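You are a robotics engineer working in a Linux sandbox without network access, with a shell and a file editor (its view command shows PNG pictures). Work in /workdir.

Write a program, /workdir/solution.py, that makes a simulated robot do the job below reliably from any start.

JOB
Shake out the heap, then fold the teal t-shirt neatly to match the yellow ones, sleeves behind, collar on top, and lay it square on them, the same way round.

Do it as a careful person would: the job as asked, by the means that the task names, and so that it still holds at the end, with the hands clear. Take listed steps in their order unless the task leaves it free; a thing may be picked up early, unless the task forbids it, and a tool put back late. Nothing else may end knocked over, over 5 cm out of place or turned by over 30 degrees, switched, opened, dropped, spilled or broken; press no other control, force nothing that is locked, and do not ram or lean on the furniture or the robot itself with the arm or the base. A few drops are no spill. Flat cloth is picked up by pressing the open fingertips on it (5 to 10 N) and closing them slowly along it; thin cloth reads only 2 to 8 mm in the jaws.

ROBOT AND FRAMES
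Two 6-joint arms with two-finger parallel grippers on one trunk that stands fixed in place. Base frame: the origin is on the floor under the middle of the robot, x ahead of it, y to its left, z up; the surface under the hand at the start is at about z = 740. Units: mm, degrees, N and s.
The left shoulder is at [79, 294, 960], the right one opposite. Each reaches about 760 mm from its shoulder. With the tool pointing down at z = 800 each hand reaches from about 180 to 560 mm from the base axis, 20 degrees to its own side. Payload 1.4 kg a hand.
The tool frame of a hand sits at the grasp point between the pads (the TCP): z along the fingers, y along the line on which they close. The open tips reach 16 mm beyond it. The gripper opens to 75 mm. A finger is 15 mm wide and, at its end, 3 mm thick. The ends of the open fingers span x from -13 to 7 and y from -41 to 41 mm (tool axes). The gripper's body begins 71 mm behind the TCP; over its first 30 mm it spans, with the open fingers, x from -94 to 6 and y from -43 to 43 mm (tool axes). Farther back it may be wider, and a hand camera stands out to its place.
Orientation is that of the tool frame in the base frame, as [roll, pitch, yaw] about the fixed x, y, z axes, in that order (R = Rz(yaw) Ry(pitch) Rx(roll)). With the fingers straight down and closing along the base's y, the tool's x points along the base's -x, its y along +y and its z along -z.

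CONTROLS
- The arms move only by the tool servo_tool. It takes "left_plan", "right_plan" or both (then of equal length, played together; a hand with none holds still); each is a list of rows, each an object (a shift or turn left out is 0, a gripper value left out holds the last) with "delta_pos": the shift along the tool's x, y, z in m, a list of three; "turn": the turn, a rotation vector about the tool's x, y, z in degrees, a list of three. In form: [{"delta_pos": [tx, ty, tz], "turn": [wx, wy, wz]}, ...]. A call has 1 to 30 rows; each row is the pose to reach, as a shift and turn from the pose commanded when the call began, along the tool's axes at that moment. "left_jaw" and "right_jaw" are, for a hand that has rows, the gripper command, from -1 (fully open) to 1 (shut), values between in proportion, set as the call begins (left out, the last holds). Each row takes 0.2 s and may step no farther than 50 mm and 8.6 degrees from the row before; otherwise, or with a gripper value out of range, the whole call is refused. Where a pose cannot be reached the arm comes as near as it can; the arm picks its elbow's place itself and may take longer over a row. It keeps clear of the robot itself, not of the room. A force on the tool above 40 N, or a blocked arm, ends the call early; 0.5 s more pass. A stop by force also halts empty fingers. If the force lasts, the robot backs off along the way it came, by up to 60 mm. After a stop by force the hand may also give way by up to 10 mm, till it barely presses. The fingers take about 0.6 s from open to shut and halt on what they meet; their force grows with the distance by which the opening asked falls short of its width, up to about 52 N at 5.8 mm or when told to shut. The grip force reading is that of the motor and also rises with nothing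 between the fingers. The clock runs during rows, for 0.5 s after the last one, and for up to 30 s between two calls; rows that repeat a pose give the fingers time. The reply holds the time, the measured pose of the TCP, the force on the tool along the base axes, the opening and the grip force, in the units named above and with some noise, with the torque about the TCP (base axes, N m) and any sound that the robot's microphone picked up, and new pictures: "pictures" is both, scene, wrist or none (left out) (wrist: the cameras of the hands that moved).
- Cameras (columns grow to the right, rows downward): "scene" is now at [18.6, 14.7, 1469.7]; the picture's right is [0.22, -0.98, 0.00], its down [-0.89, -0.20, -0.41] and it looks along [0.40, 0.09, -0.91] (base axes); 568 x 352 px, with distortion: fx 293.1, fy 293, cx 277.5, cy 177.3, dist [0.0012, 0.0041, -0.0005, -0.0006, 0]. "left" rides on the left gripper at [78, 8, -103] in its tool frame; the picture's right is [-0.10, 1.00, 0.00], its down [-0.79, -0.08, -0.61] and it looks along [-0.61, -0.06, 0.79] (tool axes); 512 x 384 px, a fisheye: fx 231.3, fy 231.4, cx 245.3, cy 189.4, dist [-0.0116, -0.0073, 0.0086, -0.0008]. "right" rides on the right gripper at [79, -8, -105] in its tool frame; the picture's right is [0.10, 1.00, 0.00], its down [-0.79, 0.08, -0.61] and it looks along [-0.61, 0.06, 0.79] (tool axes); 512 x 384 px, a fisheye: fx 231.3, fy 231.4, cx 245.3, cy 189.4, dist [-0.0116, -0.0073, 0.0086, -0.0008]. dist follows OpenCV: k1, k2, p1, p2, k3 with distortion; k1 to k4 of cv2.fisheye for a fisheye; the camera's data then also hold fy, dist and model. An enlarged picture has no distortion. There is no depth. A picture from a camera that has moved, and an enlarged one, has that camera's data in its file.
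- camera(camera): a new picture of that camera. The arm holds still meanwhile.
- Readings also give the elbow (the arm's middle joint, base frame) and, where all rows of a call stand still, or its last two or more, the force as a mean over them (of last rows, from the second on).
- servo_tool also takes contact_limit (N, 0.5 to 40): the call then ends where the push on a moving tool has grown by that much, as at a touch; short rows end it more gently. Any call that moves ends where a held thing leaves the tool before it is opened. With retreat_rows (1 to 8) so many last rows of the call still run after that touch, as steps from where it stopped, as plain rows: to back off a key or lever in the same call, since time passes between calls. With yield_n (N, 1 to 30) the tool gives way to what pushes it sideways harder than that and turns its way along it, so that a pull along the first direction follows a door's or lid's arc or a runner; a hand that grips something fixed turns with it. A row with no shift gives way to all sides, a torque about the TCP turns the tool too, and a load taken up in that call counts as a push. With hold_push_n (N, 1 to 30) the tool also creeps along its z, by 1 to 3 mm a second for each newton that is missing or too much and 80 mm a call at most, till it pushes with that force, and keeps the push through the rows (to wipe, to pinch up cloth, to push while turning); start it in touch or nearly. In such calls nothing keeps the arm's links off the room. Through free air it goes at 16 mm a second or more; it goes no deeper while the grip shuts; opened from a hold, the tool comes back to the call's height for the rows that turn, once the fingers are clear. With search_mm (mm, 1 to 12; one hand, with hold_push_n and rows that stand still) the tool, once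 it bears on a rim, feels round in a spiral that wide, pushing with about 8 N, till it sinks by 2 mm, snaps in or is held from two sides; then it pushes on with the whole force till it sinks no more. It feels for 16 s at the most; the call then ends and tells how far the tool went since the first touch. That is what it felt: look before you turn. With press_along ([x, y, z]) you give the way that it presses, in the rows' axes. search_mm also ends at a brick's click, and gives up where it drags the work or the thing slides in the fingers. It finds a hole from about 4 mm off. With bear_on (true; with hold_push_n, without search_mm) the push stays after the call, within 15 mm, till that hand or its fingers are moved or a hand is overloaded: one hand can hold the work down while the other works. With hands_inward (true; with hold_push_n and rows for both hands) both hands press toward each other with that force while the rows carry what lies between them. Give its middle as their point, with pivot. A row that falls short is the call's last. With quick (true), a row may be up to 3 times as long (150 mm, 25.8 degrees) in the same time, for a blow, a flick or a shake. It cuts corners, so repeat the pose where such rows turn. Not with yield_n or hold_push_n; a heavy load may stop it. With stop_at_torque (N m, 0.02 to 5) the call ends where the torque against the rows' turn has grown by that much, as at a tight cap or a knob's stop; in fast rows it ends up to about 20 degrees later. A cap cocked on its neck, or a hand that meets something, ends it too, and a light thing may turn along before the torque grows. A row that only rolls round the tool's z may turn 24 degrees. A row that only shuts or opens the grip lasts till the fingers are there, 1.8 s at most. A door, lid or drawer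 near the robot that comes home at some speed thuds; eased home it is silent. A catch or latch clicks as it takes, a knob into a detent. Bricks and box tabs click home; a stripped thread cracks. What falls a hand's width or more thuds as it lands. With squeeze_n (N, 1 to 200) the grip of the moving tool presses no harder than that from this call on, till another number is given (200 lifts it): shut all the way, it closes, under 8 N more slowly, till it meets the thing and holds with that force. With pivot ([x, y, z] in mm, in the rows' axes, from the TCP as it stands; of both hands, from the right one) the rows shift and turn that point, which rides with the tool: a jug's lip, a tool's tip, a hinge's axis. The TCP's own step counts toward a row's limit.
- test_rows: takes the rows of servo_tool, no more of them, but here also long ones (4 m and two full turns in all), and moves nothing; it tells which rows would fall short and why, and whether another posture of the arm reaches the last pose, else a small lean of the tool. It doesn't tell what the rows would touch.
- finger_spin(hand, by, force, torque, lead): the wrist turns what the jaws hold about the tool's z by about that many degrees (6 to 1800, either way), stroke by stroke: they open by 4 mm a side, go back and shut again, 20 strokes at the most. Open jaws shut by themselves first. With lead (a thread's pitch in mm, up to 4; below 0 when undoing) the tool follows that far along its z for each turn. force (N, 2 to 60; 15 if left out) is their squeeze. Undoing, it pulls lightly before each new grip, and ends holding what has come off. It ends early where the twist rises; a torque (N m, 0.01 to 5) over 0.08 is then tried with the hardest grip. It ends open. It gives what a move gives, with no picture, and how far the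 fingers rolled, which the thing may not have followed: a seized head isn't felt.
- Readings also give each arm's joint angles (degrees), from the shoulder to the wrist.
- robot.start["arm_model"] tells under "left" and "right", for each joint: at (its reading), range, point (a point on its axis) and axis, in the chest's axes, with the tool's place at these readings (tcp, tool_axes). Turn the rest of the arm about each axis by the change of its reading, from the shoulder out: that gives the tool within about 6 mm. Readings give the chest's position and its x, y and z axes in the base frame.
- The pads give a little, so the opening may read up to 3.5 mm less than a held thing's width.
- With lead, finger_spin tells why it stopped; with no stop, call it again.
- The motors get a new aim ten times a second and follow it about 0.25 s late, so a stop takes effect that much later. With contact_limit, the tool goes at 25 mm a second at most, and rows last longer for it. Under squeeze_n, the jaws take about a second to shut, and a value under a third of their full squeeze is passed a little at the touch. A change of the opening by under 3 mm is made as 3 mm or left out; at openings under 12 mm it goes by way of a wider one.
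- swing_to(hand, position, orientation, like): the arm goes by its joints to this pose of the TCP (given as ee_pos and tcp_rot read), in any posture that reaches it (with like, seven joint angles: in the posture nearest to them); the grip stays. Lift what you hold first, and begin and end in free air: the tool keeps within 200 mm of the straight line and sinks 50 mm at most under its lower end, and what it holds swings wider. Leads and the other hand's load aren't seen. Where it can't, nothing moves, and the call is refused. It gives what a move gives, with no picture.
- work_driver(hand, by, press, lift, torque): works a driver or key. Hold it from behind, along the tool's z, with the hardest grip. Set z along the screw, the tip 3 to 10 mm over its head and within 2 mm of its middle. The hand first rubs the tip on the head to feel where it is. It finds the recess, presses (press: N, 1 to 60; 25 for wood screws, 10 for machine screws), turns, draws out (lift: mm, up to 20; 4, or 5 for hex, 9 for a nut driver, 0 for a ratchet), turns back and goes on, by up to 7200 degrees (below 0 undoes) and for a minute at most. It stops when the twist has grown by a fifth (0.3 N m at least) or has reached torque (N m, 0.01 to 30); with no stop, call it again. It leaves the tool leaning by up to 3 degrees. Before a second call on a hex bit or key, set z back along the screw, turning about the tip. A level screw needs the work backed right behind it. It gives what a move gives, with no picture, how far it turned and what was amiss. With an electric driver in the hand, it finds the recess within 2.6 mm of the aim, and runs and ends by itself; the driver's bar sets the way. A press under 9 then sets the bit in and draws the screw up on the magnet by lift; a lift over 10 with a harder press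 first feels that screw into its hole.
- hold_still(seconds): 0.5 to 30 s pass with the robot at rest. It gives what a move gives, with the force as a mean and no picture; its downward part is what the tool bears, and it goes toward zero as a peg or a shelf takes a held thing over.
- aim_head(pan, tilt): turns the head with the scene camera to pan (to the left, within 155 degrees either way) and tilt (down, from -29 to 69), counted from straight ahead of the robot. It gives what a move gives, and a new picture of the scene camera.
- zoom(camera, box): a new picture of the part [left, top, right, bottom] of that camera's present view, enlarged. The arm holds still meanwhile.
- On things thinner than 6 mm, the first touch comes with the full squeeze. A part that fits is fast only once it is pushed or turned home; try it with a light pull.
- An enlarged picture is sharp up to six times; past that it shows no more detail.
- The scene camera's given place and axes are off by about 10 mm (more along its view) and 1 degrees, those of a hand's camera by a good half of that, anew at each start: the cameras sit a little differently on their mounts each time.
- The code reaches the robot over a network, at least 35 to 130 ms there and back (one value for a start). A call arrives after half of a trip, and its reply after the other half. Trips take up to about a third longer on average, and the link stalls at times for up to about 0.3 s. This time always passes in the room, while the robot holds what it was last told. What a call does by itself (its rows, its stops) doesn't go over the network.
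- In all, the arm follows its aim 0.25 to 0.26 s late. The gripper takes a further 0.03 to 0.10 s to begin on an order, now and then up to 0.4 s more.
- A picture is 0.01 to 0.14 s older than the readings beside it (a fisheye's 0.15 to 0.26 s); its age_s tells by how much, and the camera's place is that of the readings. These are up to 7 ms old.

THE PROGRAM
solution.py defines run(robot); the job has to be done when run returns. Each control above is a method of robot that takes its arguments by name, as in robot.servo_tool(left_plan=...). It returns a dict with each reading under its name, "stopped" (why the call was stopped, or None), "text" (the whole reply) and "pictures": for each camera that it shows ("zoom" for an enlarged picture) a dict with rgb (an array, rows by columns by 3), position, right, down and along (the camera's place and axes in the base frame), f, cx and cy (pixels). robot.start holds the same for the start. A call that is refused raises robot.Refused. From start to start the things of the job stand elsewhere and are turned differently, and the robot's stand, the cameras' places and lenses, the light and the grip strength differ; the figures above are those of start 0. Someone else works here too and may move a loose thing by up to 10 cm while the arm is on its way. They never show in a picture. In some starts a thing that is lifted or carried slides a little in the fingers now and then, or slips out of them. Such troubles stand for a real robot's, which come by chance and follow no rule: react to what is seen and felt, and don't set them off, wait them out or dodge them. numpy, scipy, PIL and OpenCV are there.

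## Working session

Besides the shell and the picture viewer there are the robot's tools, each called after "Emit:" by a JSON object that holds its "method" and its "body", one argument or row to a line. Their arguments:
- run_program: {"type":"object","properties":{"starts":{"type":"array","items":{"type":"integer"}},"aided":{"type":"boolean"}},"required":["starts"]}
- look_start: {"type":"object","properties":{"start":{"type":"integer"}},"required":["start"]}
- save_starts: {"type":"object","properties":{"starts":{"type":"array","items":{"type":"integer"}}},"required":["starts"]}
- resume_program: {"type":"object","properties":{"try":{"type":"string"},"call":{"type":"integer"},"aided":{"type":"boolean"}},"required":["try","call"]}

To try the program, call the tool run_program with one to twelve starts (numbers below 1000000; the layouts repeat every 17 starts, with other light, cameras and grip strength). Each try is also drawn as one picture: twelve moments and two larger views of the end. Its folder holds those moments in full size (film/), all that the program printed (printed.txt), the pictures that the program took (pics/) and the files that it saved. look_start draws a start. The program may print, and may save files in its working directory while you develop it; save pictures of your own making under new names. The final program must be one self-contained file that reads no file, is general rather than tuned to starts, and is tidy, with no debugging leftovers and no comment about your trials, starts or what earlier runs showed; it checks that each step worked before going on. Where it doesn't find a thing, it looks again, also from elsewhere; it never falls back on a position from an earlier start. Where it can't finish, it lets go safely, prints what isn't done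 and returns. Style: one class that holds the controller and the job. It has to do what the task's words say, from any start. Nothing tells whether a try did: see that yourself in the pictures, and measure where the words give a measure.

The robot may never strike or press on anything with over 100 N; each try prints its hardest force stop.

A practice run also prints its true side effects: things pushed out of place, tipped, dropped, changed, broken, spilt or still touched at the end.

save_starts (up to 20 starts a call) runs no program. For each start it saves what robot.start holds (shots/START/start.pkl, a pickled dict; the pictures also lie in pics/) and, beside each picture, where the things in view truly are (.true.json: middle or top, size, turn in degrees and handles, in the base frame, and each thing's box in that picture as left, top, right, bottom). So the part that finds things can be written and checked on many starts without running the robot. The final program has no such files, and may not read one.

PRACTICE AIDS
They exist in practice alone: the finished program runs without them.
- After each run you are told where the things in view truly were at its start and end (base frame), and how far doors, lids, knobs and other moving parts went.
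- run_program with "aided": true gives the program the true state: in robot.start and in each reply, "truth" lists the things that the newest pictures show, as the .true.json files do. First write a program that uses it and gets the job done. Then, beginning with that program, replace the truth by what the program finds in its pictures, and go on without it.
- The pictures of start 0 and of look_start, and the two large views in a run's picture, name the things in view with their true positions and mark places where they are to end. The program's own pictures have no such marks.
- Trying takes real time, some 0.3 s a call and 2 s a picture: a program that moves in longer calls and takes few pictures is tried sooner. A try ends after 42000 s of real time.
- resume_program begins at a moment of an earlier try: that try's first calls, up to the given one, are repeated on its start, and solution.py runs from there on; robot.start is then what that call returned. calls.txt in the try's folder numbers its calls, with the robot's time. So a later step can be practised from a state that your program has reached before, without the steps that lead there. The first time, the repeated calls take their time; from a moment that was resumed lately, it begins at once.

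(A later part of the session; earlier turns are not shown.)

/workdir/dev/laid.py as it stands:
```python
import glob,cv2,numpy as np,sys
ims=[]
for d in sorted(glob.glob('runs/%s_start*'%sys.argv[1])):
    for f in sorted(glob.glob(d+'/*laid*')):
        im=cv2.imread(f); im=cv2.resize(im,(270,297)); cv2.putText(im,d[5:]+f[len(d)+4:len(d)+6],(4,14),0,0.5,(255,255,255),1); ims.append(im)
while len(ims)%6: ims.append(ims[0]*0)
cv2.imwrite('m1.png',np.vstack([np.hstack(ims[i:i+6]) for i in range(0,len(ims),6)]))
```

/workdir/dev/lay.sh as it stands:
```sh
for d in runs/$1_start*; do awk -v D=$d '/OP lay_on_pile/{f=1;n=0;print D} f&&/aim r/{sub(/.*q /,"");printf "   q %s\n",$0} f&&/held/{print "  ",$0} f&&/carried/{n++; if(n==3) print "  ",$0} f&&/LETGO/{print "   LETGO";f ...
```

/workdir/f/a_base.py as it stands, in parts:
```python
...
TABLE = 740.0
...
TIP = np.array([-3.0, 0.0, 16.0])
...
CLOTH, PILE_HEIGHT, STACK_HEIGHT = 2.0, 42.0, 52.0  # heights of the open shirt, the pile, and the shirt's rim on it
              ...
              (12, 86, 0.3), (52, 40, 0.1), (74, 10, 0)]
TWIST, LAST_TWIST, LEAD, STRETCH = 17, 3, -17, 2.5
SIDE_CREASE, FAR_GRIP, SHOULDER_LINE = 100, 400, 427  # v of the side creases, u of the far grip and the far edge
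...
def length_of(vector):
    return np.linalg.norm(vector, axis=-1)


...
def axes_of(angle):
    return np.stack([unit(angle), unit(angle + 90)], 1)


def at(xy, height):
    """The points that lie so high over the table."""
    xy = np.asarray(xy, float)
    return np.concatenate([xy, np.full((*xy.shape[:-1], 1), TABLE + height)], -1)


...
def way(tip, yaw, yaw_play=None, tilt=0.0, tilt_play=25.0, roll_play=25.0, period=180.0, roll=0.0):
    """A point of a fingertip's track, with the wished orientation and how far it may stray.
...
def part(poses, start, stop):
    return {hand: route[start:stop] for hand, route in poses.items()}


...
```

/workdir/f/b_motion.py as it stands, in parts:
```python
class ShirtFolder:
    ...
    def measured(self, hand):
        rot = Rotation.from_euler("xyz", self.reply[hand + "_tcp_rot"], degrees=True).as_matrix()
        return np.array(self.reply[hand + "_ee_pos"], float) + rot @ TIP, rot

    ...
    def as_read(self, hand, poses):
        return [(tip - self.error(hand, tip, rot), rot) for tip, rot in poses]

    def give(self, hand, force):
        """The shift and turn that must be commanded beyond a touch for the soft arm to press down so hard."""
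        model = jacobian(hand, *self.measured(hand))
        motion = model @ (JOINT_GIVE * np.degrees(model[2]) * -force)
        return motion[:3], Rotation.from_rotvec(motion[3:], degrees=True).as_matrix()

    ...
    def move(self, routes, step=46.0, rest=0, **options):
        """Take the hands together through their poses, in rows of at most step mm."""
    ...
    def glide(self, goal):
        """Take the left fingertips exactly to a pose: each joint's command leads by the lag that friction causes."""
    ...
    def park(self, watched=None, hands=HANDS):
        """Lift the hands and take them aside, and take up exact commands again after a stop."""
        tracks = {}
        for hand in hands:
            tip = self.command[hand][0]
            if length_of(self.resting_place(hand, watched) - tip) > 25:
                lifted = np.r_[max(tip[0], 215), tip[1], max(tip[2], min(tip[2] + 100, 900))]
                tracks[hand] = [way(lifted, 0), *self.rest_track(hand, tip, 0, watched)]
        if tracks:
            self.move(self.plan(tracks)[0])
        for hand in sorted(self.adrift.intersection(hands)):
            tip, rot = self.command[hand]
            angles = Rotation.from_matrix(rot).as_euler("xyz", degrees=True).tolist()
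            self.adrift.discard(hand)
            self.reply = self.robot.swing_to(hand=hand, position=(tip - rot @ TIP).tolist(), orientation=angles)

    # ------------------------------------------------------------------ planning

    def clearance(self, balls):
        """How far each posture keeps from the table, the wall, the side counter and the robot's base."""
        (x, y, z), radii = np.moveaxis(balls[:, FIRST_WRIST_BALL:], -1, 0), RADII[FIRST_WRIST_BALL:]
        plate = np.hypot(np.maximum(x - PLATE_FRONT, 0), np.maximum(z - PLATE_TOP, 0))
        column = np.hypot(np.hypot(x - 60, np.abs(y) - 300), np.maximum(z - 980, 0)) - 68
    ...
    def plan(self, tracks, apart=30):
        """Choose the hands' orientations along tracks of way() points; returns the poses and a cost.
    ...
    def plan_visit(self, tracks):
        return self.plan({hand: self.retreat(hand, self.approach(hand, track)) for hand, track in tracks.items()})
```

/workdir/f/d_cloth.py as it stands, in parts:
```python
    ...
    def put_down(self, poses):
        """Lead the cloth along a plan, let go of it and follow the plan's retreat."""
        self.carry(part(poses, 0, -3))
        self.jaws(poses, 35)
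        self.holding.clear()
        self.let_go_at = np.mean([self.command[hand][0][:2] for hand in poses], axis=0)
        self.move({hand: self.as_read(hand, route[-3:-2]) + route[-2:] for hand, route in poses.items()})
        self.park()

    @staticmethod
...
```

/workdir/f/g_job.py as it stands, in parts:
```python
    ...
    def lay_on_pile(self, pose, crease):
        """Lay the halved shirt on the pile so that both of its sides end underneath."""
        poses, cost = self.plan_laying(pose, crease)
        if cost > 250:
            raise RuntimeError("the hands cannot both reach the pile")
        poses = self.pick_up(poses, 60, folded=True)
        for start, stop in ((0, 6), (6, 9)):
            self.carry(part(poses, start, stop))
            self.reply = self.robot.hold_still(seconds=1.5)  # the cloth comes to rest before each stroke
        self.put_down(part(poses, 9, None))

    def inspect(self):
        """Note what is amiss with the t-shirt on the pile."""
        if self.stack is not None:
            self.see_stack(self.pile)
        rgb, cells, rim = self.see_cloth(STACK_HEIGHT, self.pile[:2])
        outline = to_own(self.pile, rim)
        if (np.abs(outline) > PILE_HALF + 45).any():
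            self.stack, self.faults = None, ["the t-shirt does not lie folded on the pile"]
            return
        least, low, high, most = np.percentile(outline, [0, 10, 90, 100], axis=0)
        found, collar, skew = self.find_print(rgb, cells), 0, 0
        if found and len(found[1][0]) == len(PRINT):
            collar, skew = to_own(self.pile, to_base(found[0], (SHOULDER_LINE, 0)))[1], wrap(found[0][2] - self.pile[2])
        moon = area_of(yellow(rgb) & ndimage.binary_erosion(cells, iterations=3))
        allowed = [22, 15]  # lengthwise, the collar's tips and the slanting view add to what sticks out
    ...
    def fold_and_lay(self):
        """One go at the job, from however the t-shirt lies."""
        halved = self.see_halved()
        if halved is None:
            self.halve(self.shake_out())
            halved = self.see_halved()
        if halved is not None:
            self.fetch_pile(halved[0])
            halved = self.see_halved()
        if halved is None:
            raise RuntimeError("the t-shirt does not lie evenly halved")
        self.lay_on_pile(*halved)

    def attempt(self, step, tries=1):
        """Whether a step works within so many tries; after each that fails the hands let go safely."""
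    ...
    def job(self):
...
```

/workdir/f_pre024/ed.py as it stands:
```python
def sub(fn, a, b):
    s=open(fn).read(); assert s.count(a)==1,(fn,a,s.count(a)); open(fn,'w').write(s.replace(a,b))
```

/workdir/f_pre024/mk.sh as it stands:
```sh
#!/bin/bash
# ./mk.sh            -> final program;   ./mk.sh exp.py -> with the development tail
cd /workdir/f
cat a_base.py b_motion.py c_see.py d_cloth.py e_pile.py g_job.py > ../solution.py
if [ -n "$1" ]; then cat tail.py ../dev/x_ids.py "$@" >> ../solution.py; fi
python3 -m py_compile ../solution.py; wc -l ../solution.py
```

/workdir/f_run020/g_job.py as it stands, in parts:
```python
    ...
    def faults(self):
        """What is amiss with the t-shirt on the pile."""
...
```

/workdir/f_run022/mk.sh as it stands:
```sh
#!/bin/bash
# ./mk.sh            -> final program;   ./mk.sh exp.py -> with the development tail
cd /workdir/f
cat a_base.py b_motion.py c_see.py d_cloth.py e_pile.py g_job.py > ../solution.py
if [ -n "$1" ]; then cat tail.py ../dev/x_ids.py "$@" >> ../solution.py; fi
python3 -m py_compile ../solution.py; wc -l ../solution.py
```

```bash
cd /workdir/f; cp -r /workdir/f /workdir/f_run025; cat ed.py; cat > p11.py <<'EOF'
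from ed import sub
sub('a_base.py', 'TWIST, LAST_TWIST, LEAD, STRETCH = 17, 3, -17, 2.5', 'TWIST, LAST_TWIST, LEAD, STRETCH = 17, 3, -17, 9')
sub('d_cloth.py', '''        self.move({hand: self.as_read(hand, route[-3:-2]) + route[-2:] for hand, route in poses.items()})
        self.park()
''', '''        with suppress(RuntimeError):  # parking takes over where the retreat falls short
            self.move({hand: self.as_read(hand, route[-3:-2]) + route[-2:] for hand, route in poses.items()})
        self.park()
''')
sub('b_motion.py', '''        """Lift the hands and take them aside, and take up exact commands again after a stop."""
        tracks = {}
''', '''        """Lift the hands and take them aside; one that fell short of a command swings there by its joints."""
        tracks, goals = {}, dict(self.command)
''')
sub('b_motion.py', '''        if tracks:
            self.move(self.plan(tracks)[0])
        for hand in sorted(self.adrift.intersection(hands)):
            tip, rot = self.command[hand]
            angles = Rotation.from_matrix(rot).as_euler("xyz", degrees=True).tolist()
            self.adrift.discard(hand)
            self.reply = self.robot.swing_to(hand=hand, position=(tip - rot @ TIP).tolist(), orientation=angles)
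''', '''        if tracks:
            poses = self.plan(tracks)[0]
            goals.update({hand: route[-1] for hand, route in poses.items()})
            with suppress(RuntimeError):
                self.move(poses)
        for hand in sorted(self.adrift.intersection(hands)):
            if self.measured(hand)[0][2] < TABLE + 130:
                raise RuntimeError(f"the {hand} hand did not get clear of the table")
            tip, rot = goals[hand]
            angles = Rotation.from_matrix(rot).as_euler("xyz", degrees=True).tolist()
            self.adrift.discard(hand)
            self.reply = self.robot.swing_to(hand=hand, position=(tip - rot @ TIP).tolist(), orientation=angles)
            self.command[hand] = goals[hand]
''')
sub('g_job.py', '''        self.put_down(part(poses, 9, None))

''', '''        self.put_down(part(poses, 9, None))

    def pat_down(self):
        """Press the bulging fold at the near edge of the laid shirt flat, with the left hand's open fingertips."""
        spots = self.pile[:2] + np.array([[-92, -38], [-92, 38]]) @ axes_of(self.pile[2]).T
        track = [way(at(spot, PILE_HEIGHT + rise), self.pile[2], 6, 0, 12, 2) for spot in spots for rise in (55, 8, 55)]
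        poses = self.plan_visit({"left": track})[0]["left"]
        self.move({"left": self.as_read("left", poses[:3])}, opening=75)
        for index, pose in enumerate(poses[3:-3]):
            self.glide(pose)
            if index % 3 == 1:
                (tip, rot), (shift, turn) = self.command["left"], self.give("left", 6)
                self.move({"left": [(tip + shift, turn @ rot)]}, step=8)
        self.park()

''')
sub('g_job.py', '''        self.lay_on_pile(*halved)
''', '''        self.lay_on_pile(*halved)
        self.pat_down()
''')
EOF
python3 p11.py; cat > x26.py <<'EOF'


class Exp(Dev):
    forced = False

    def inspect(self):
        super().inspect()
        if self.stack is not None and not self.forced and min(length_of(np.array([[389, 464], [379, 601], [529, 467]]) - self.home[:2])) < 12:
            self.forced = True
            self.faults.append('forced refold')


def run(robot):
    global MOST_LIFTS, MOST_GOES, REDO, LIFTS_TO_REFOLD
    MOST_LIFTS, MOST_GOES, REDO, LIFTS_TO_REFOLD = 16, 5, True, 7
    Exp(robot).job()
EOF
./mk.sh x26.py; grep -h -B3 -A6 "robot's body" ../runs/024_*/log.txt | cut -c1-330 | head -40; for s in 2074 2077 2078 2081 2084 2086 2087 2090 2103 2107 2124 2091; do echo -n "$s:$((s%17)) "; done
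```

```text
def sub(fn, a, b):
    s=open(fn).read(); assert s.count(a)==1,(fn,a,s.count(a)); open(fn,'w').write(s.replace(a,b))
1632 ../solution.py
  carried t=522.0 real=5259 | l p=[ 403  137 1181] d=[ 2 -6 -7] F=[ 1  1 -4] w=2.9 | r p=[ 400 -136 1191] d=[-1  2  1] F=[-4  1 -6] w=3.5
  lay (array([274., 474.]), 130.0)
  plan 171 l 90/-10/-30 90/-5/-20 90/0/-10 90/0/0 90/5/0 90/10/0 90/10/0 | r 100/40/-10 100/40/0 100/50/10 90/55/10 90/60/10 70/40/0 60/25/-10
SHORT None ["right hand out of reach, approached as far as the arm can: row 1 (row 1: the arm would meet the robot's body; short by 25.0 mm and 4.0 degrees)"]
   at t=534.5 real=5448 | l p=[411 536 784] d=[0 0 0] F=[-6 -9  6] w=2.9 | r p=[185 364 815] d=[0 0 0] F=[-1 -4  2] w=3.5
LETGO
  lay (array([238., 306.]), 110.0)
  plan 40 r 90/30/-30 90/30/-20 90/30/-10 90/35/-10 80/40/0 70/30/0 60/25/-10
SHORT None ["right hand out of reach, approached as far as the arm can: row 1 (row 1: the arm would meet the robot's body; short by 25.0 mm and 1.0 degrees)"]
   at t=554.5 real=5771 | r p=[222 290 768] d=[0 0 0] F=[ -2 -14   2] w=3.2
LETGO
SHORT None ["right hand out of reach, approached as far as the arm can: row 1 (row 1: the arm would meet the robot's body; short by 17.0 mm and 2.0 degrees)"]
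   at t=556.8 real=5818 | r p=[220 292 766] d=[0 0 0] F=[1 5 0] w=44.7
LETGO
SHORT None ["right hand out of reach, approached as far as the arm can: row 1 (row 1: the arm would meet the robot's body; short by 33.0 mm and 4.0 degrees)"]
   at t=558.8 real=5854 | r p=[220 292 766] d=[0 0 0] F=[ 1  6 -1] w=44.7
SEE 15 share 0.13 t=560 real=5889 [(0.36, 805.0, [[307, 137], [269, 241], [312, 58], [385, -107]])]
JUDGE ['the t-shirt does not lie folded on the pile']
SEE 16 share 0.15 t=563 real=5927 [(0.36, 805.0, [[307, 137], [269, 241], [312, 58], [385, -107]])]
SEE 17 share 0.15 t=565 real=5957 [(0.36, 805.0, [[307, 137], [269, 241], [312, 58], [385, -107]])]
  plan 129 l 70/-5/0 60/-10/0 60/-10/-20 60/-10/-40 60/-10/-60
2074:0 2077:3 2078:4 2081:7 2084:10 2086:12 2087:13 2090:16 2103:12 2107:16 2124:16 2091:0 
```

```bash
cd /workdir/f; python3 - <<'EOF'
from ed import sub
sub('b_motion.py', 'lifted = np.r_[max(tip[0], 215), tip[1], max(tip[2], min(tip[2] + 100, 900))]', 'lifted = np.r_[max(tip[0], 265), tip[1], max(tip[2], min(tip[2] + 100, 900))]')
EOF
./mk.sh x26.py
```

```text
1632 ../solution.py
```

Emit:
{"method": "run_program", "body": {
  "starts": [2074,2077,2078,2081,2084,2086,2087,2090,2103,2107,2124,2091],
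  "aided": true
}}

```text
start 2074: the program ran to its end; ended at 176 s after 99 calls; force stops 0; side effects: none; picture: runs/026_start2074/film.png
truly, at the start (base frame, mm): teal t-shirt middle [461.0, 77.0, 742.0], its own corners (two of the hem, then the upper outer ends) [[220.0, 230.0, 742.0], [239.0, -102.0, 742.0], [589.0, -169.0, 743.0], [561.0, 335.0, 743.0]], the middle of its top edge [663.0, 88.0, 742.0], 100% lying open; folded yellow t-shirt middle [441.0, 492.0, 771.0], turned -57.0 degrees; folded yellow t-shirt middle [448.0, 497.0, 750.0], turned -60.0 degrees
truly, at the end (base frame, mm): teal t-shirt middle [436.0, 486.0, 793.0], its own corners (two of the hem, then the upper outer ends) [[491.0, 598.0, 783.0], [494.0, 520.0, 783.0], [433.0, 515.0, 785.0], [477.0, 481.0, 793.0]], the middle of its top edge [532.0, 543.0, 786.0], 29% lying open; folded yellow t-shirt middle [439.0, 483.0, 771.0], turned -58.0 degrees; folded yellow t-shirt middle [445.0, 484.0, 750.0], turned -57.0 degrees; tea towel middle [-61.0, 650.0, 913.0], its own corners [[116.0, 552.0, 911.0], [113.0, 556.0, 913.0], [107.0, 555.0, 914.0], [102.0, 554.0, 916.0]], 27% lying open
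truly, parts that move: blender speed dial turns from 0 (shut) to 120 (open) degrees: 0 at the start, 0 to 0 on the way, 0 at the end
The t-shirt lies folded on the pile.

start 2077: the program ran to its end; ended at 598 s after 288 calls; force stops 0; side effects: none; picture: runs/026_start2077/film.png
truly, at the start (base frame, mm): teal t-shirt middle [427.0, 3.0, 742.0], its own corners (two of the hem, then the upper outer ends) [[237.0, 215.0, 742.0], [165.0, -110.0, 742.0], [485.0, -268.0, 743.0], [594.0, 224.0, 743.0]], the middle of its top edge [625.0, -41.0, 742.0], 100% lying open; folded yellow t-shirt middle [530.0, 452.0, 771.0], turned -88.0 degrees; folded yellow t-shirt middle [542.0, 461.0, 750.0], turned -91.0 degrees
truly, at the end (base frame, mm): teal t-shirt middle [505.0, 440.0, 792.0], its own corners (two of the hem, then the upper outer ends) [[576.0, 453.0, 786.0], [577.0, 396.0, 787.0], [518.0, 471.0, 783.0], [524.0, 417.0, 787.0]], the middle of its top edge [630.0, 442.0, 783.0], 32% lying open; tea towel middle [122.0, 718.0, 913.0], its own corners [[258.0, 568.0, 911.0], [257.0, 573.0, 913.0], [251.0, 574.0, 914.0], [246.0, 575.0, 916.0]], 27% lying open; folded yellow t-shirt middle [519.0, 440.0, 771.0], turned -91.0 degrees; folded yellow t-shirt middle [517.0, 445.0, 750.0], turned -90.0 degrees; blender speed dial middle [232.0, 917.0, 995.0], turned to 0.0 degrees (shut 0.0, open 120.0)
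truly, parts that move: blender speed dial turns from 0 (shut) to 120 (open) degrees: 0 at the start, 0 to 0 on the way, 0 at the end
Not yet right: the t-shirt is not the pile's size
Trouble: a hand could not reach its place
Not yet right: the t-shirt does not lie folded on the pile
The t-shirt lies folded on the pile.

start 2078: the program ran to its end; ended at 787 s after 359 calls; force stops 0; side effects: none; picture: runs/026_start2078/film.png
truly, at the start (base frame, mm): teal t-shirt middle [468.0, 53.0, 742.0], its own corners (two of the hem, then the upper outer ends) [[232.0, 213.0, 742.0], [241.0, -119.0, 742.0], [590.0, -196.0, 743.0], [576.0, 308.0, 743.0]], the middle of its top edge [671.0, 59.0, 742.0], 100% lying open; folded yellow t-shirt middle [389.0, 464.0, 771.0], turned -82.0 degrees; folded yellow t-shirt middle [400.0, 473.0, 750.0], turned -85.0 degrees
truly, at the end (base frame, mm): teal t-shirt middle [398.0, 450.0, 793.0], its own corners (two of the hem, then the upper outer ends) [[410.0, 501.0, 797.0], [499.0, 423.0, 783.0], [434.0, 485.0, 783.0], [401.0, 429.0, 787.0]], the middle of its top edge [512.0, 477.0, 779.0], 31% lying open; folded yellow t-shirt middle [397.0, 449.0, 771.0], turned -81.0 degrees; folded yellow t-shirt middle [409.0, 458.0, 750.0], turned -80.0 degrees; tea towel middle [-16.0, 658.0, 913.0], its own corners [[156.0, 553.0, 911.0], [154.0, 557.0, 913.0], [147.0, 556.0, 914.0], [143.0, 556.0, 916.0]], 27% lying open; washing basket middle [444.0, 865.0, 782.0], turned -87.0 degrees
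truly, parts that move: blender speed dial turns from 0 (shut) to 120 (open) degrees: 0 at the start, 0 to 0 on the way, 0 at the end
Not yet right: forced refold
The t-shirt lies folded on the pile.

start 2081: the program ran to its end; ended at 746 s after 323 calls; force stops 0; side effects: none; picture: runs/026_start2081/film.png
truly, at the start (base frame, mm): teal t-shirt middle [480.0, 156.0, 742.0], its own corners (two of the hem, then the upper outer ends) [[244.0, 317.0, 742.0], [252.0, -16.0, 742.0], [600.0, -93.0, 743.0], [588.0, 411.0, 743.0]], the middle of its top edge [682.0, 161.0, 742.0], 100% lying open; folded yellow t-shirt middle [379.0, 601.0, 771.0], turned -84.0 degrees; folded yellow t-shirt middle [389.0, 606.0, 750.0], turned -87.0 degrees
truly, at the end (base frame, mm): teal t-shirt middle [335.0, 101.0, 748.0], its own corners (two of the hem, then the upper outer ends) [[310.0, 384.0, 749.0], [430.0, 140.0, 742.0], [231.0, -39.0, 741.0], [527.0, 145.0, 752.0]], the middle of its top edge [374.0, -55.0, 742.0], 59% lying open; folded yellow t-shirt middle [397.0, 593.0, 771.0], turned -82.0 degrees; folded yellow t-shirt middle [409.0, 598.0, 750.0], turned -83.0 degrees; tea towel middle [-37.0, 743.0, 913.0], its own corners [[137.0, 640.0, 911.0], [135.0, 644.0, 913.0], [128.0, 643.0, 914.0], [123.0, 643.0, 916.0]], 27% lying open
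truly, parts that move: blender speed dial turns from 0 (shut) to 120 (open) degrees: 0 at the start, 0 to 0 on the way, 0 at the end
Not yet right: forced refold
Trouble: the t-shirt would not lie open
Not done: the t-shirt does not lie folded on the pile

start 2084: the program ran to its end; ended at 700 s after 313 calls; force stops 0; side effects: none; picture: runs/026_start2084/film.png
truly, at the start (base frame, mm): teal t-shirt middle [436.0, -10.0, 742.0], its own corners (two of the hem, then the upper outer ends) [[247.0, 204.0, 742.0], [173.0, -121.0, 742.0], [491.0, -281.0, 743.0], [604.0, 211.0, 743.0]], the middle of its top edge [633.0, -55.0, 742.0], 100% lying open; folded yellow t-shirt middle [529.0, 467.0, 771.0], turned -120.0 degrees
truly, at the end (base frame, mm): teal t-shirt middle [353.0, 96.0, 745.0], its own corners (two of the hem, then the upper outer ends) [[203.0, -147.0, 757.0], [493.0, -74.0, 744.0], [516.0, 252.0, 741.0], [447.0, 55.0, 741.0]], the middle of its top edge [328.0, 284.0, 742.0], 63% lying open; tea towel middle [154.0, 720.0, 913.0], its own corners [[291.0, 571.0, 911.0], [290.0, 576.0, 913.0], [283.0, 576.0, 914.0], [279.0, 578.0, 916.0]], 27% lying open; folded yellow t-shirt middle [526.0, 451.0, 771.0], turned -121.0 degrees; folded yellow t-shirt middle [528.0, 439.0, 750.0], turned -120.0 degrees; blender speed dial middle [263.0, 920.0, 995.0], turned to 0.0 degrees (shut 0.0, open 120.0)
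truly, parts that move: blender speed dial turns from 0 (shut) to 120 (open) degrees: 0 at the start, 0 to 0 on the way, 0 at the end
Not yet right: forced refold
Trouble: the t-shirt would not lie open
Not done: the t-shirt does not lie folded on the pile

start 2086: the program ran to its end; ended at 182 s after 102 calls; force stops 0; side effects: none; picture: runs/026_start2086/film.png
truly, at the start (base frame, mm): teal t-shirt middle [465.0, 142.0, 742.0], its own corners (two of the hem, then the upper outer ends) [[199.0, 245.0, 742.0], [282.0, -77.0, 742.0], [639.0, -74.0, 743.0], [513.0, 414.0, 743.0]], the middle of its top edge [661.0, 192.0, 742.0], 100% lying open; folded yellow t-shirt middle [307.0, 538.0, 771.0], turned -44.0 degrees; folded yellow t-shirt middle [311.0, 545.0, 750.0], turned -47.0 degrees
truly, at the end (base frame, mm): teal t-shirt middle [310.0, 517.0, 794.0], its own corners (two of the hem, then the upper outer ends) [[350.0, 598.0, 783.0], [406.0, 544.0, 785.0], [318.0, 562.0, 783.0], [334.0, 513.0, 787.0]], the middle of its top edge [377.0, 615.0, 783.0], 30% lying open; folded yellow t-shirt middle [313.0, 528.0, 771.0], turned -38.0 degrees; folded yellow t-shirt middle [320.0, 533.0, 750.0], turned -41.0 degrees
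The t-shirt lies folded on the pile.

start 2087: the program ran to its end; ended at 216 s after 119 calls; force stops 0; side effects: none; picture: runs/026_start2087/film.png
truly, at the start (base frame, mm): teal t-shirt middle [432.0, 109.0, 742.0], its own corners (two of the hem, then the upper outer ends) [[181.0, 243.0, 742.0], [224.0, -87.0, 742.0], [579.0, -127.0, 743.0], [513.0, 374.0, 743.0]], the middle of its top edge [633.0, 135.0, 742.0], 100% lying open; folded yellow t-shirt middle [245.0, 500.0, 771.0], turned -70.0 degrees; folded yellow t-shirt middle [253.0, 514.0, 750.0], turned -73.0 degrees
truly, at the end (base frame, mm): teal t-shirt middle [269.0, 492.0, 792.0], its own corners (two of the hem, then the upper outer ends) [[351.0, 561.0, 783.0], [356.0, 506.0, 783.0], [266.0, 542.0, 783.0], [295.0, 464.0, 791.0]], the middle of its top edge [377.0, 534.0, 785.0], 29% lying open; folded yellow t-shirt middle [274.0, 499.0, 771.0], turned -68.0 degrees; folded yellow t-shirt middle [283.0, 509.0, 750.0], turned -68.0 degrees
The t-shirt lies folded on the pile.

start 2090: the program ran to its end; ended at 405 s after 188 calls; force stops 3, the hardest at 51 N; side effects: tee pile was pushed out of place; picture: runs/026_start2090/film.png
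truly, at the start (base frame, mm): teal t-shirt middle [322.0, -147.0, 772.0], its own corners (two of the hem, then the upper outer ends) [[244.0, -135.0, 741.0], [316.0, -141.0, 741.0], [350.0, -253.0, 741.0], [284.0, -60.0, 741.0]], the middle of its top edge [400.0, -186.0, 745.0], 20% lying open; folded yellow t-shirt middle [566.0, 278.0, 771.0], turned -81.0 degrees; folded yellow t-shirt middle [576.0, 285.0, 750.0], turned -84.0 degrees
truly, at the end (base frame, mm): teal t-shirt middle [471.0, 256.0, 794.0], its own corners (two of the hem, then the upper outer ends) [[566.0, 317.0, 783.0], [541.0, 238.0, 783.0], [476.0, 294.0, 783.0], [501.0, 247.0, 799.0]], the middle of its top edge [585.0, 270.0, 783.0], 29% lying open; tea towel middle [123.0, 664.0, 913.0], its own corners [[262.0, 518.0, 911.0], [262.0, 523.0, 913.0], [255.0, 524.0, 914.0], [250.0, 525.0, 916.0]], 27% lying open; folded yellow t-shirt middle [476.0, 256.0, 771.0], turned -83.0 degrees; folded yellow t-shirt middle [486.0, 263.0, 750.0], turned -85.0 degrees; blender speed dial middle [227.0, 866.0, 995.0], turned to 0.0 degrees (shut 0.0, open 120.0)
truly, parts that move: blender speed dial turns from 0 (shut) to 120 (open) degrees: 0 at the start, 0 to 0 on the way, 0 at the end; top kitchen unit drawer slides from 0 (shut) to 475 (open) mm: 0 at the start, 0 to 0 on the way, 0 at the end
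Trouble: stopped in row 10 (left hand): the force on the tool passed its limit at 51 N (the readings are from after the stop); the commanded pose is now the measured one
Trouble: stopped in row 14 (left hand): the force on the tool passed its limit at 48 N (the readings are from after the stop); the commanded pose is now the measured one
Trouble: stopped in row 12 (left hand): the force on the tool passed its limit at 47 N (the readings are from after the stop); the commanded pose is now the measured one
Not done: the pile is not back in its place

start 2103: the program ran to its end; ended at 186 s after 104 calls; force stops 0; side effects: none; picture: runs/026_start2103/film.png
truly, at the start (base frame, mm): teal t-shirt middle [465.0, 142.0, 742.0], its own corners (two of the hem, then the upper outer ends) [[199.0, 245.0, 742.0], [282.0, -77.0, 742.0], [639.0, -74.0, 743.0], [513.0, 414.0, 743.0]], the middle of its top edge [661.0, 192.0, 742.0], 100% lying open; folded yellow t-shirt middle [307.0, 538.0, 771.0], turned -44.0 degrees; folded yellow t-shirt middle [311.0, 545.0, 750.0], turned -47.0 degrees
truly, at the end (base frame, mm): teal t-shirt middle [313.0, 521.0, 794.0], its own corners (two of the hem, then the upper outer ends) [[359.0, 635.0, 783.0], [379.0, 562.0, 783.0], [294.0, 548.0, 783.0], [330.0, 511.0, 788.0]], the middle of its top edge [387.0, 604.0, 788.0], 30% lying open; folded yellow t-shirt middle [316.0, 530.0, 771.0], turned -41.0 degrees; folded yellow t-shirt middle [323.0, 535.0, 750.0], turned -41.0 degrees
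The t-shirt lies folded on the pile.

start 2107: the program ran to its end; ended at 353 s after 165 calls; force stops 0; side effects: none; picture: runs/026_start2107/film.png
truly, at the start (base frame, mm): teal t-shirt middle [322.0, -147.0, 772.0], its own corners (two of the hem, then the upper outer ends) [[244.0, -135.0, 741.0], [316.0, -141.0, 741.0], [350.0, -253.0, 741.0], [284.0, -60.0, 741.0]], the middle of its top edge [400.0, -186.0, 745.0], 20% lying open; folded yellow t-shirt middle [566.0, 278.0, 771.0], turned -81.0 degrees; folded yellow t-shirt middle [576.0, 285.0, 750.0], turned -84.0 degrees
truly, at the end (base frame, mm): teal t-shirt middle [539.0, 257.0, 793.0], its own corners (two of the hem, then the upper outer ends) [[630.0, 324.0, 783.0], [595.0, 251.0, 792.0], [534.0, 275.0, 787.0], [571.0, 239.0, 798.0]], the middle of its top edge [658.0, 270.0, 783.0], 30% lying open; tea towel middle [123.0, 664.0, 913.0], its own corners [[262.0, 518.0, 911.0], [262.0, 523.0, 913.0], [255.0, 524.0, 914.0], [250.0, 525.0, 916.0]], 27% lying open; folded yellow t-shirt middle [552.0, 262.0, 771.0], turned -84.0 degrees; folded yellow t-shirt middle [552.0, 269.0, 750.0], turned -85.0 degrees
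truly, parts that move: blender speed dial turns from 0 (shut) to 120 (open) degrees: 0 at the start, 0 to 0 on the way, 0 at the end; top kitchen unit drawer slides from 0 (shut) to 475 (open) mm: 0 at the start, 0 to 0 on the way, 0 at the end
The t-shirt lies folded on the pile.

start 2124: the program ran to its end; ended at 473 s after 248 calls; force stops 3, the hardest at 63 N; side effects: none; picture: runs/026_start2124/film.png
truly, at the start (base frame, mm): teal t-shirt middle [322.0, -147.0, 772.0], its own corners (two of the hem, then the upper outer ends) [[244.0, -135.0, 741.0], [316.0, -141.0, 741.0], [350.0, -253.0, 741.0], [284.0, -60.0, 741.0]], the middle of its top edge [400.0, -186.0, 745.0], 20% lying open; folded yellow t-shirt middle [566.0, 278.0, 771.0], turned -81.0 degrees; folded yellow t-shirt middle [576.0, 285.0, 750.0], turned -84.0 degrees
truly, at the end (base frame, mm): teal t-shirt middle [554.0, 264.0, 795.0], its own corners (two of the hem, then the upper outer ends) [[643.0, 318.0, 783.0], [631.0, 233.0, 783.0], [576.0, 286.0, 782.0], [565.0, 262.0, 787.0]], the middle of its top edge [665.0, 272.0, 783.0], 29% lying open; tea towel middle [123.0, 664.0, 913.0], its own corners [[262.0, 518.0, 911.0], [262.0, 523.0, 913.0], [255.0, 524.0, 914.0], [250.0, 525.0, 916.0]], 27% lying open; folded yellow t-shirt middle [556.0, 267.0, 771.0], turned -83.0 degrees; folded yellow t-shirt middle [555.0, 272.0, 750.0], turned -84.0 degrees
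truly, parts that move: blender speed dial turns from 0 (shut) to 120 (open) degrees: 0 at the start, 0 to 0 on the way, 0 at the end; top kitchen unit drawer slides from 0 (shut) to 475 (open) mm: 0 at the start, 0 to 0 on the way, 0 at the end
Not yet right: the t-shirt is not the pile's size
Trouble: a hand could not reach its place
Not yet right: the t-shirt is not the pile's size
Trouble: stopped in row 6 (left hand): the force on the tool passed its limit at 63 N (the readings are from after the stop); the commanded pose is now the measured one
Not yet right: the t-shirt is not the pile's size
Trouble: stopped in row 5 (left hand): the force on the tool passed its limit at 57 N (the readings are from after the stop); the commanded pose is now the measured one
Not yet right: the t-shirt is not the pile's size
Trouble: stopped in row 5 (left hand): the force on the tool passed its limit at 43 N (the readings are from after the stop); the commanded pose is now the measured one
Not yet right: the t-shirt is not the pile's size
Not done: the t-shirt is not the pile's size

start 2091: the program ran to its end; ended at 179 s after 99 calls; force stops 0; side effects: none; picture: runs/026_start2091/film.png
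truly, at the start (base frame, mm): teal t-shirt middle [461.0, 77.0, 742.0], its own corners (two of the hem, then the upper outer ends) [[220.0, 230.0, 742.0], [239.0, -102.0, 742.0], [589.0, -169.0, 743.0], [561.0, 335.0, 743.0]], the middle of its top edge [663.0, 88.0, 742.0], 100% lying open; folded yellow t-shirt middle [441.0, 492.0, 771.0], turned -57.0 degrees; folded yellow t-shirt middle [448.0, 497.0, 750.0], turned -60.0 degrees
truly, at the end (base frame, mm): teal t-shirt middle [427.0, 473.0, 792.0], its own corners (two of the hem, then the upper outer ends) [[495.0, 552.0, 783.0], [498.0, 495.0, 783.0], [422.0, 512.0, 783.0], [460.0, 458.0, 790.0]], the middle of its top edge [527.0, 538.0, 783.0], 31% lying open; folded yellow t-shirt middle [433.0, 479.0, 771.0], turned -57.0 degrees; folded yellow t-shirt middle [440.0, 479.0, 750.0], turned -57.0 degrees; tea towel middle [-61.0, 650.0, 913.0], its own corners [[116.0, 552.0, 911.0], [113.0, 556.0, 913.0], [107.0, 555.0, 914.0], [102.0, 554.0, 916.0]], 27% lying open
truly, parts that move: blender speed dial turns from 0 (shut) to 120 (open) degrees: 0 at the start, 0 to 0 on the way, 0 at the end
The t-shirt lies folded on the pile.
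```

```bash
cd /workdir; python3 dev/laid.py 026; bash dev/lay.sh 026; grep -h JUDGE runs/026_start{2077,2124}/log.txt | cut -c1-250
```

```text
runs/026_start2074
   q [-0.5  0.4 -0.3  2.1  0.2 -3.4] shift [-0.8 -9.5 -9. ]
     held  | r p=[324 -37 758] d=[12  9  6]  w=6.1 | l p=[397  70 746] d=[ 3 -6  3]  w=6.1
     carried  | r p=[356 333 824] d=[ 3 -2 15]  w=5.0 | l p=[530 341 802] d=[-2 -6 10]  w=5.4
    LAID centre [-1  2 11] top 33.0 neck [110  -2   4] 
runs/026_start2077
   q [-0.2  0.2 -0.3  1.8  0.7 -0.1] shift [-2.  -6.7 -7.2]
     held  | r p=[332 -39 755] d=[ 9 12  5]  w=5.1 | l p=[424  63 747] d=[ 4 -6  2]  w=6.0
     carried  | r p=[346 324 812] d=[ 6 -4  9]  w=4.6 | l p=[512 341 804] d=[-11  -9   9]  w=5.1
    LAID centre [-10   0  10] top 35.0 neck [102  -3   4] 
runs/026_start2077
   q [-0.4  0.5  0.2  0.   0.7  0.2] shift [ 0.4 -5.2 -4.1]
     held  | r p=[333 -41 755] d=[12 14  8]  w=5.0 | l p=[429  65 746] d=[ 5 -6  1]  w=4.5
     carried  | r p=[340 329 819] d=[ 6  1 20]  w=4.2 | l p=[517 349 800] d=[-10  -5   6]  w=4.4
    LAID centre [-14  -1  10] top 31.0 neck [110   4   1] 
runs/026_start2078
   q [ 0.7 -0.6  0.2 -1.9  1.9 -0.4] shift [6.6 4.  9.7]
     held  | r p=[308 -49 739] d=[ 8 16  6]  w=3.5 | l p=[405  63 744] d=[ 0 -4  1]  w=5.7
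     carried  | r p=[347 297 793] d=[ 7  3 15]  w=3.0 | l p=[508 333 801] d=[-10  -8   8]  w=5.7
    LAID centre [-6  6 11] top 34.0 neck [102  -1   6] 
runs/026_start2078
   q [ 0.6 -0.6 -0.1 -1.   1.   0.7] shift [4.4 5.4 7.9]
     held  | r p=[308 -57 738] d=[6 9 3]  w=4.3 | l p=[408  57 743] d=[  7 -10   3]  w=5.9
     carried  | r p=[348 290 789] d=[ 4 -3 11]  w=4.1 | l p=[514 339 801] d=[-6 -9 11]  w=4.9
    LAID centre [ 1  0 11] top 29.0 neck [118  10  -3] 
runs/026_start2081
   q [ 0.  -0.1  0.1 -1.7 -1.3 -4.7] shift [3.7 5.4 6.9]
     held  | r p=[307 -46 740] d=[6 9 4]  w=6.1 | l p=[391  85 746] d=[-4 -3  1]  w=5.9
     carried  | r p=[355 307 797] d=[ 6 -3 13]  w=5.0 | l p=[510 342 793] d=[-13  -6   1]  w=5.7
    LAID centre [-14   8   9] top 30.0 neck [106   4   1] 
runs/026_start2084
   q [-0.1 -0.3  0.2 -0.8 -0.8 -0.2] shift [0.8 3.2 4.2]
     held  | r p=[319 -52 746] d=[11 14  7]  w=4.6 | l p=[395  67 746] d=[ 0 -4  1]  w=7.4
     carried  | r p=[342 304 803] d=[ 8  2 18]  w=3.8 | l p=[503 337 806] d=[-4 -7 11]  w=6.7
    LAID centre [-8  1 11] top 32.0 neck [109   3   1] 
runs/026_start2086
   q [ 0.3  0.5 -0.   2.   3.1 -2.2] shift [ -0.4 -13.6 -11.1]
     held  | r p=[331 -26 760] d=[13 12  6]  w=3.5 | l p=[421  78 745] d=[ 2 -5  1]  w=4.7
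     carried  | r p=[360 337 822] d=[ 0 -2 10]  w=3.5 | l p=[544 340 795] d=[ -9 -10   0]  w=4.3
    LAID centre [-10  -4  12] top 44.0 neck [108   4   1] 
runs/026_start2087
   q [-0.7  0.2 -0.   1.9  1.1  0.1] shift [ -0.9 -11.3  -8.9]
     held  | r p=[312 -42 757] d=[ 6 14  5]  w=3.8 | l p=[389  64 746] d=[ 0 -5  3]  w=6.6
     carried  | r p=[347 306 815] d=[-2 -2 10]  w=3.5 | l p=[519 317 793] d=[-10 -13   1]  w=6.3
    LAID centre [-7 -5 10] top 33.0 neck [109  -6   3] 
runs/026_start2090
   q [ 0.1  0.6 -0.6  1.9  1.9 -3.7] shift [ 2.3 -8.5 -8.1]
     held  | r p=[321 -45 761] d=[13 13 10]  w=6.3 | l p=[392  69 745] d=[-1 -4  1]  w=6.3
     carried  | r p=[356 318 821] d=[ 5 -1 15]  w=4.9 | l p=[526 334 802] d=[-8 -7 11]  w=5.9
    LAID centre [-7  0 12] top 42.0 neck [109  -2   1] 
runs/026_start2091
   q [-0.6  0.6 -0.2  1.6  0.1 -3.6] shift [-0.2 -9.2 -8.7]
     held  | r p=[327 -35 758] d=[11 10  6]  w=4.8 | l p=[413  75 746] d=[ 0 -4  1]  w=5.1
     carried  | r p=[347 336 820] d=[ 1 -3 12]  w=4.8 | l p=[529 347 800] d=[-8 -8  6]  w=5.1
    LAID centre [-7 -3 10] top 32.0 neck [111  -4   1] 
runs/026_start2103
   q [ 0.1  0.7 -0.1  2.1  2.5 -2. ] shift [ -1.  -13.3 -11.9]
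     held  | r p=[335 -25 762] d=[12 11  7]  w=6.7 | l p=[415  69 746] d=[ 3 -6  2]  w=5.3
     carried  | r p=[369 313 824] d=[  0 -17  10]  w=6.0 | l p=[538 331 804] d=[-8 -6  9]  w=4.8
    LAID centre [-9 -5 12] top 44.0 neck [102  -3   6] 
runs/026_start2107
   q [-0.2  0.6 -0.6  1.8  1.1 -3.9] shift [ 1.9 -7.8 -7.6]
     held  | r p=[324 -49 760] d=[12 14 10]  w=6.3 | l p=[404  62 744] d=[-2 -3  2]  w=5.9
     carried  | r p=[349 317 822] d=[ 3  0 16]  w=5.2 | l p=[521 330 794] d=[-12  -7   4]  w=5.2
    LAID centre [-15  -5  11] top 44.0 neck [105  -4   1] 
runs/026_start2124
   q [-0.3  0.8 -0.9  2.3  1.5 -4.4] shift [  3.1 -10.1  -9.8]
     held  | r p=[325 -47 759] d=[13 12  6]  w=4.6 | l p=[402  62 745] d=[ 2 -4  0]  w=6.2
     carried  | r p=[363 313 819] d=[-1 -3  9]  w=4.3 | l p=[538 323 800] d=[-9 -9  7]  w=5.4
    LAID centre [-2 -4 13] top 46.0 neck [108  -9   1] 
JUDGE ["the t-shirt is not the pile's size"] edges [[-108.0, 104.0], [-110.0, 105.0]] extremes [[-113.0, 115.0], [-115.0, 108.0]] pile [444.  261.9   6.6]
JUDGE ['the t-shirt does not lie folded on the pile']
JUDGE [] edges [[-114.0, 104.0], [-100.0, 104.0]] extremes [[-124.0, 112.0], [-107.0, 106.0]] pile [445.2 264.5   5.6]
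JUDGE ["the t-shirt is not the pile's size"] edges [[-98.0, 101.0], [-103.0, 95.0]] extremes [[-104.0, 110.0], [-107.0, 97.0]] pile [472.4 244.1   5.8]
JUDGE ["the t-shirt is not the pile's size"] edges [[-98.0, 100.0], [-102.0, 95.0]] extremes [[-104.0, 113.0], [-106.0, 98.0]] pile [470.8 252.8   7.5]
JUDGE ["the t-shirt is not the pile's size"] edges [[-98.0, 99.0], [-102.0, 94.0]] extremes [[-104.0, 110.0], [-105.0, 99.0]] pile [514.8 257.1   9.4]
JUDGE ["the t-shirt is not the pile's size"] edges [[-98.0, 100.0], [-102.0, 94.0]] extremes [[-104.0, 110.0], [-105.0, 98.0]] pile [514.8 257.2   9.4]
JUDGE ["the t-shirt is not the pile's size"] edges [[-98.0, 97.0], [-103.0, 78.0]] extremes [[-104.0, 111.0], [-105.0, 90.0]] pile [514.7 257.1   9.3]
```

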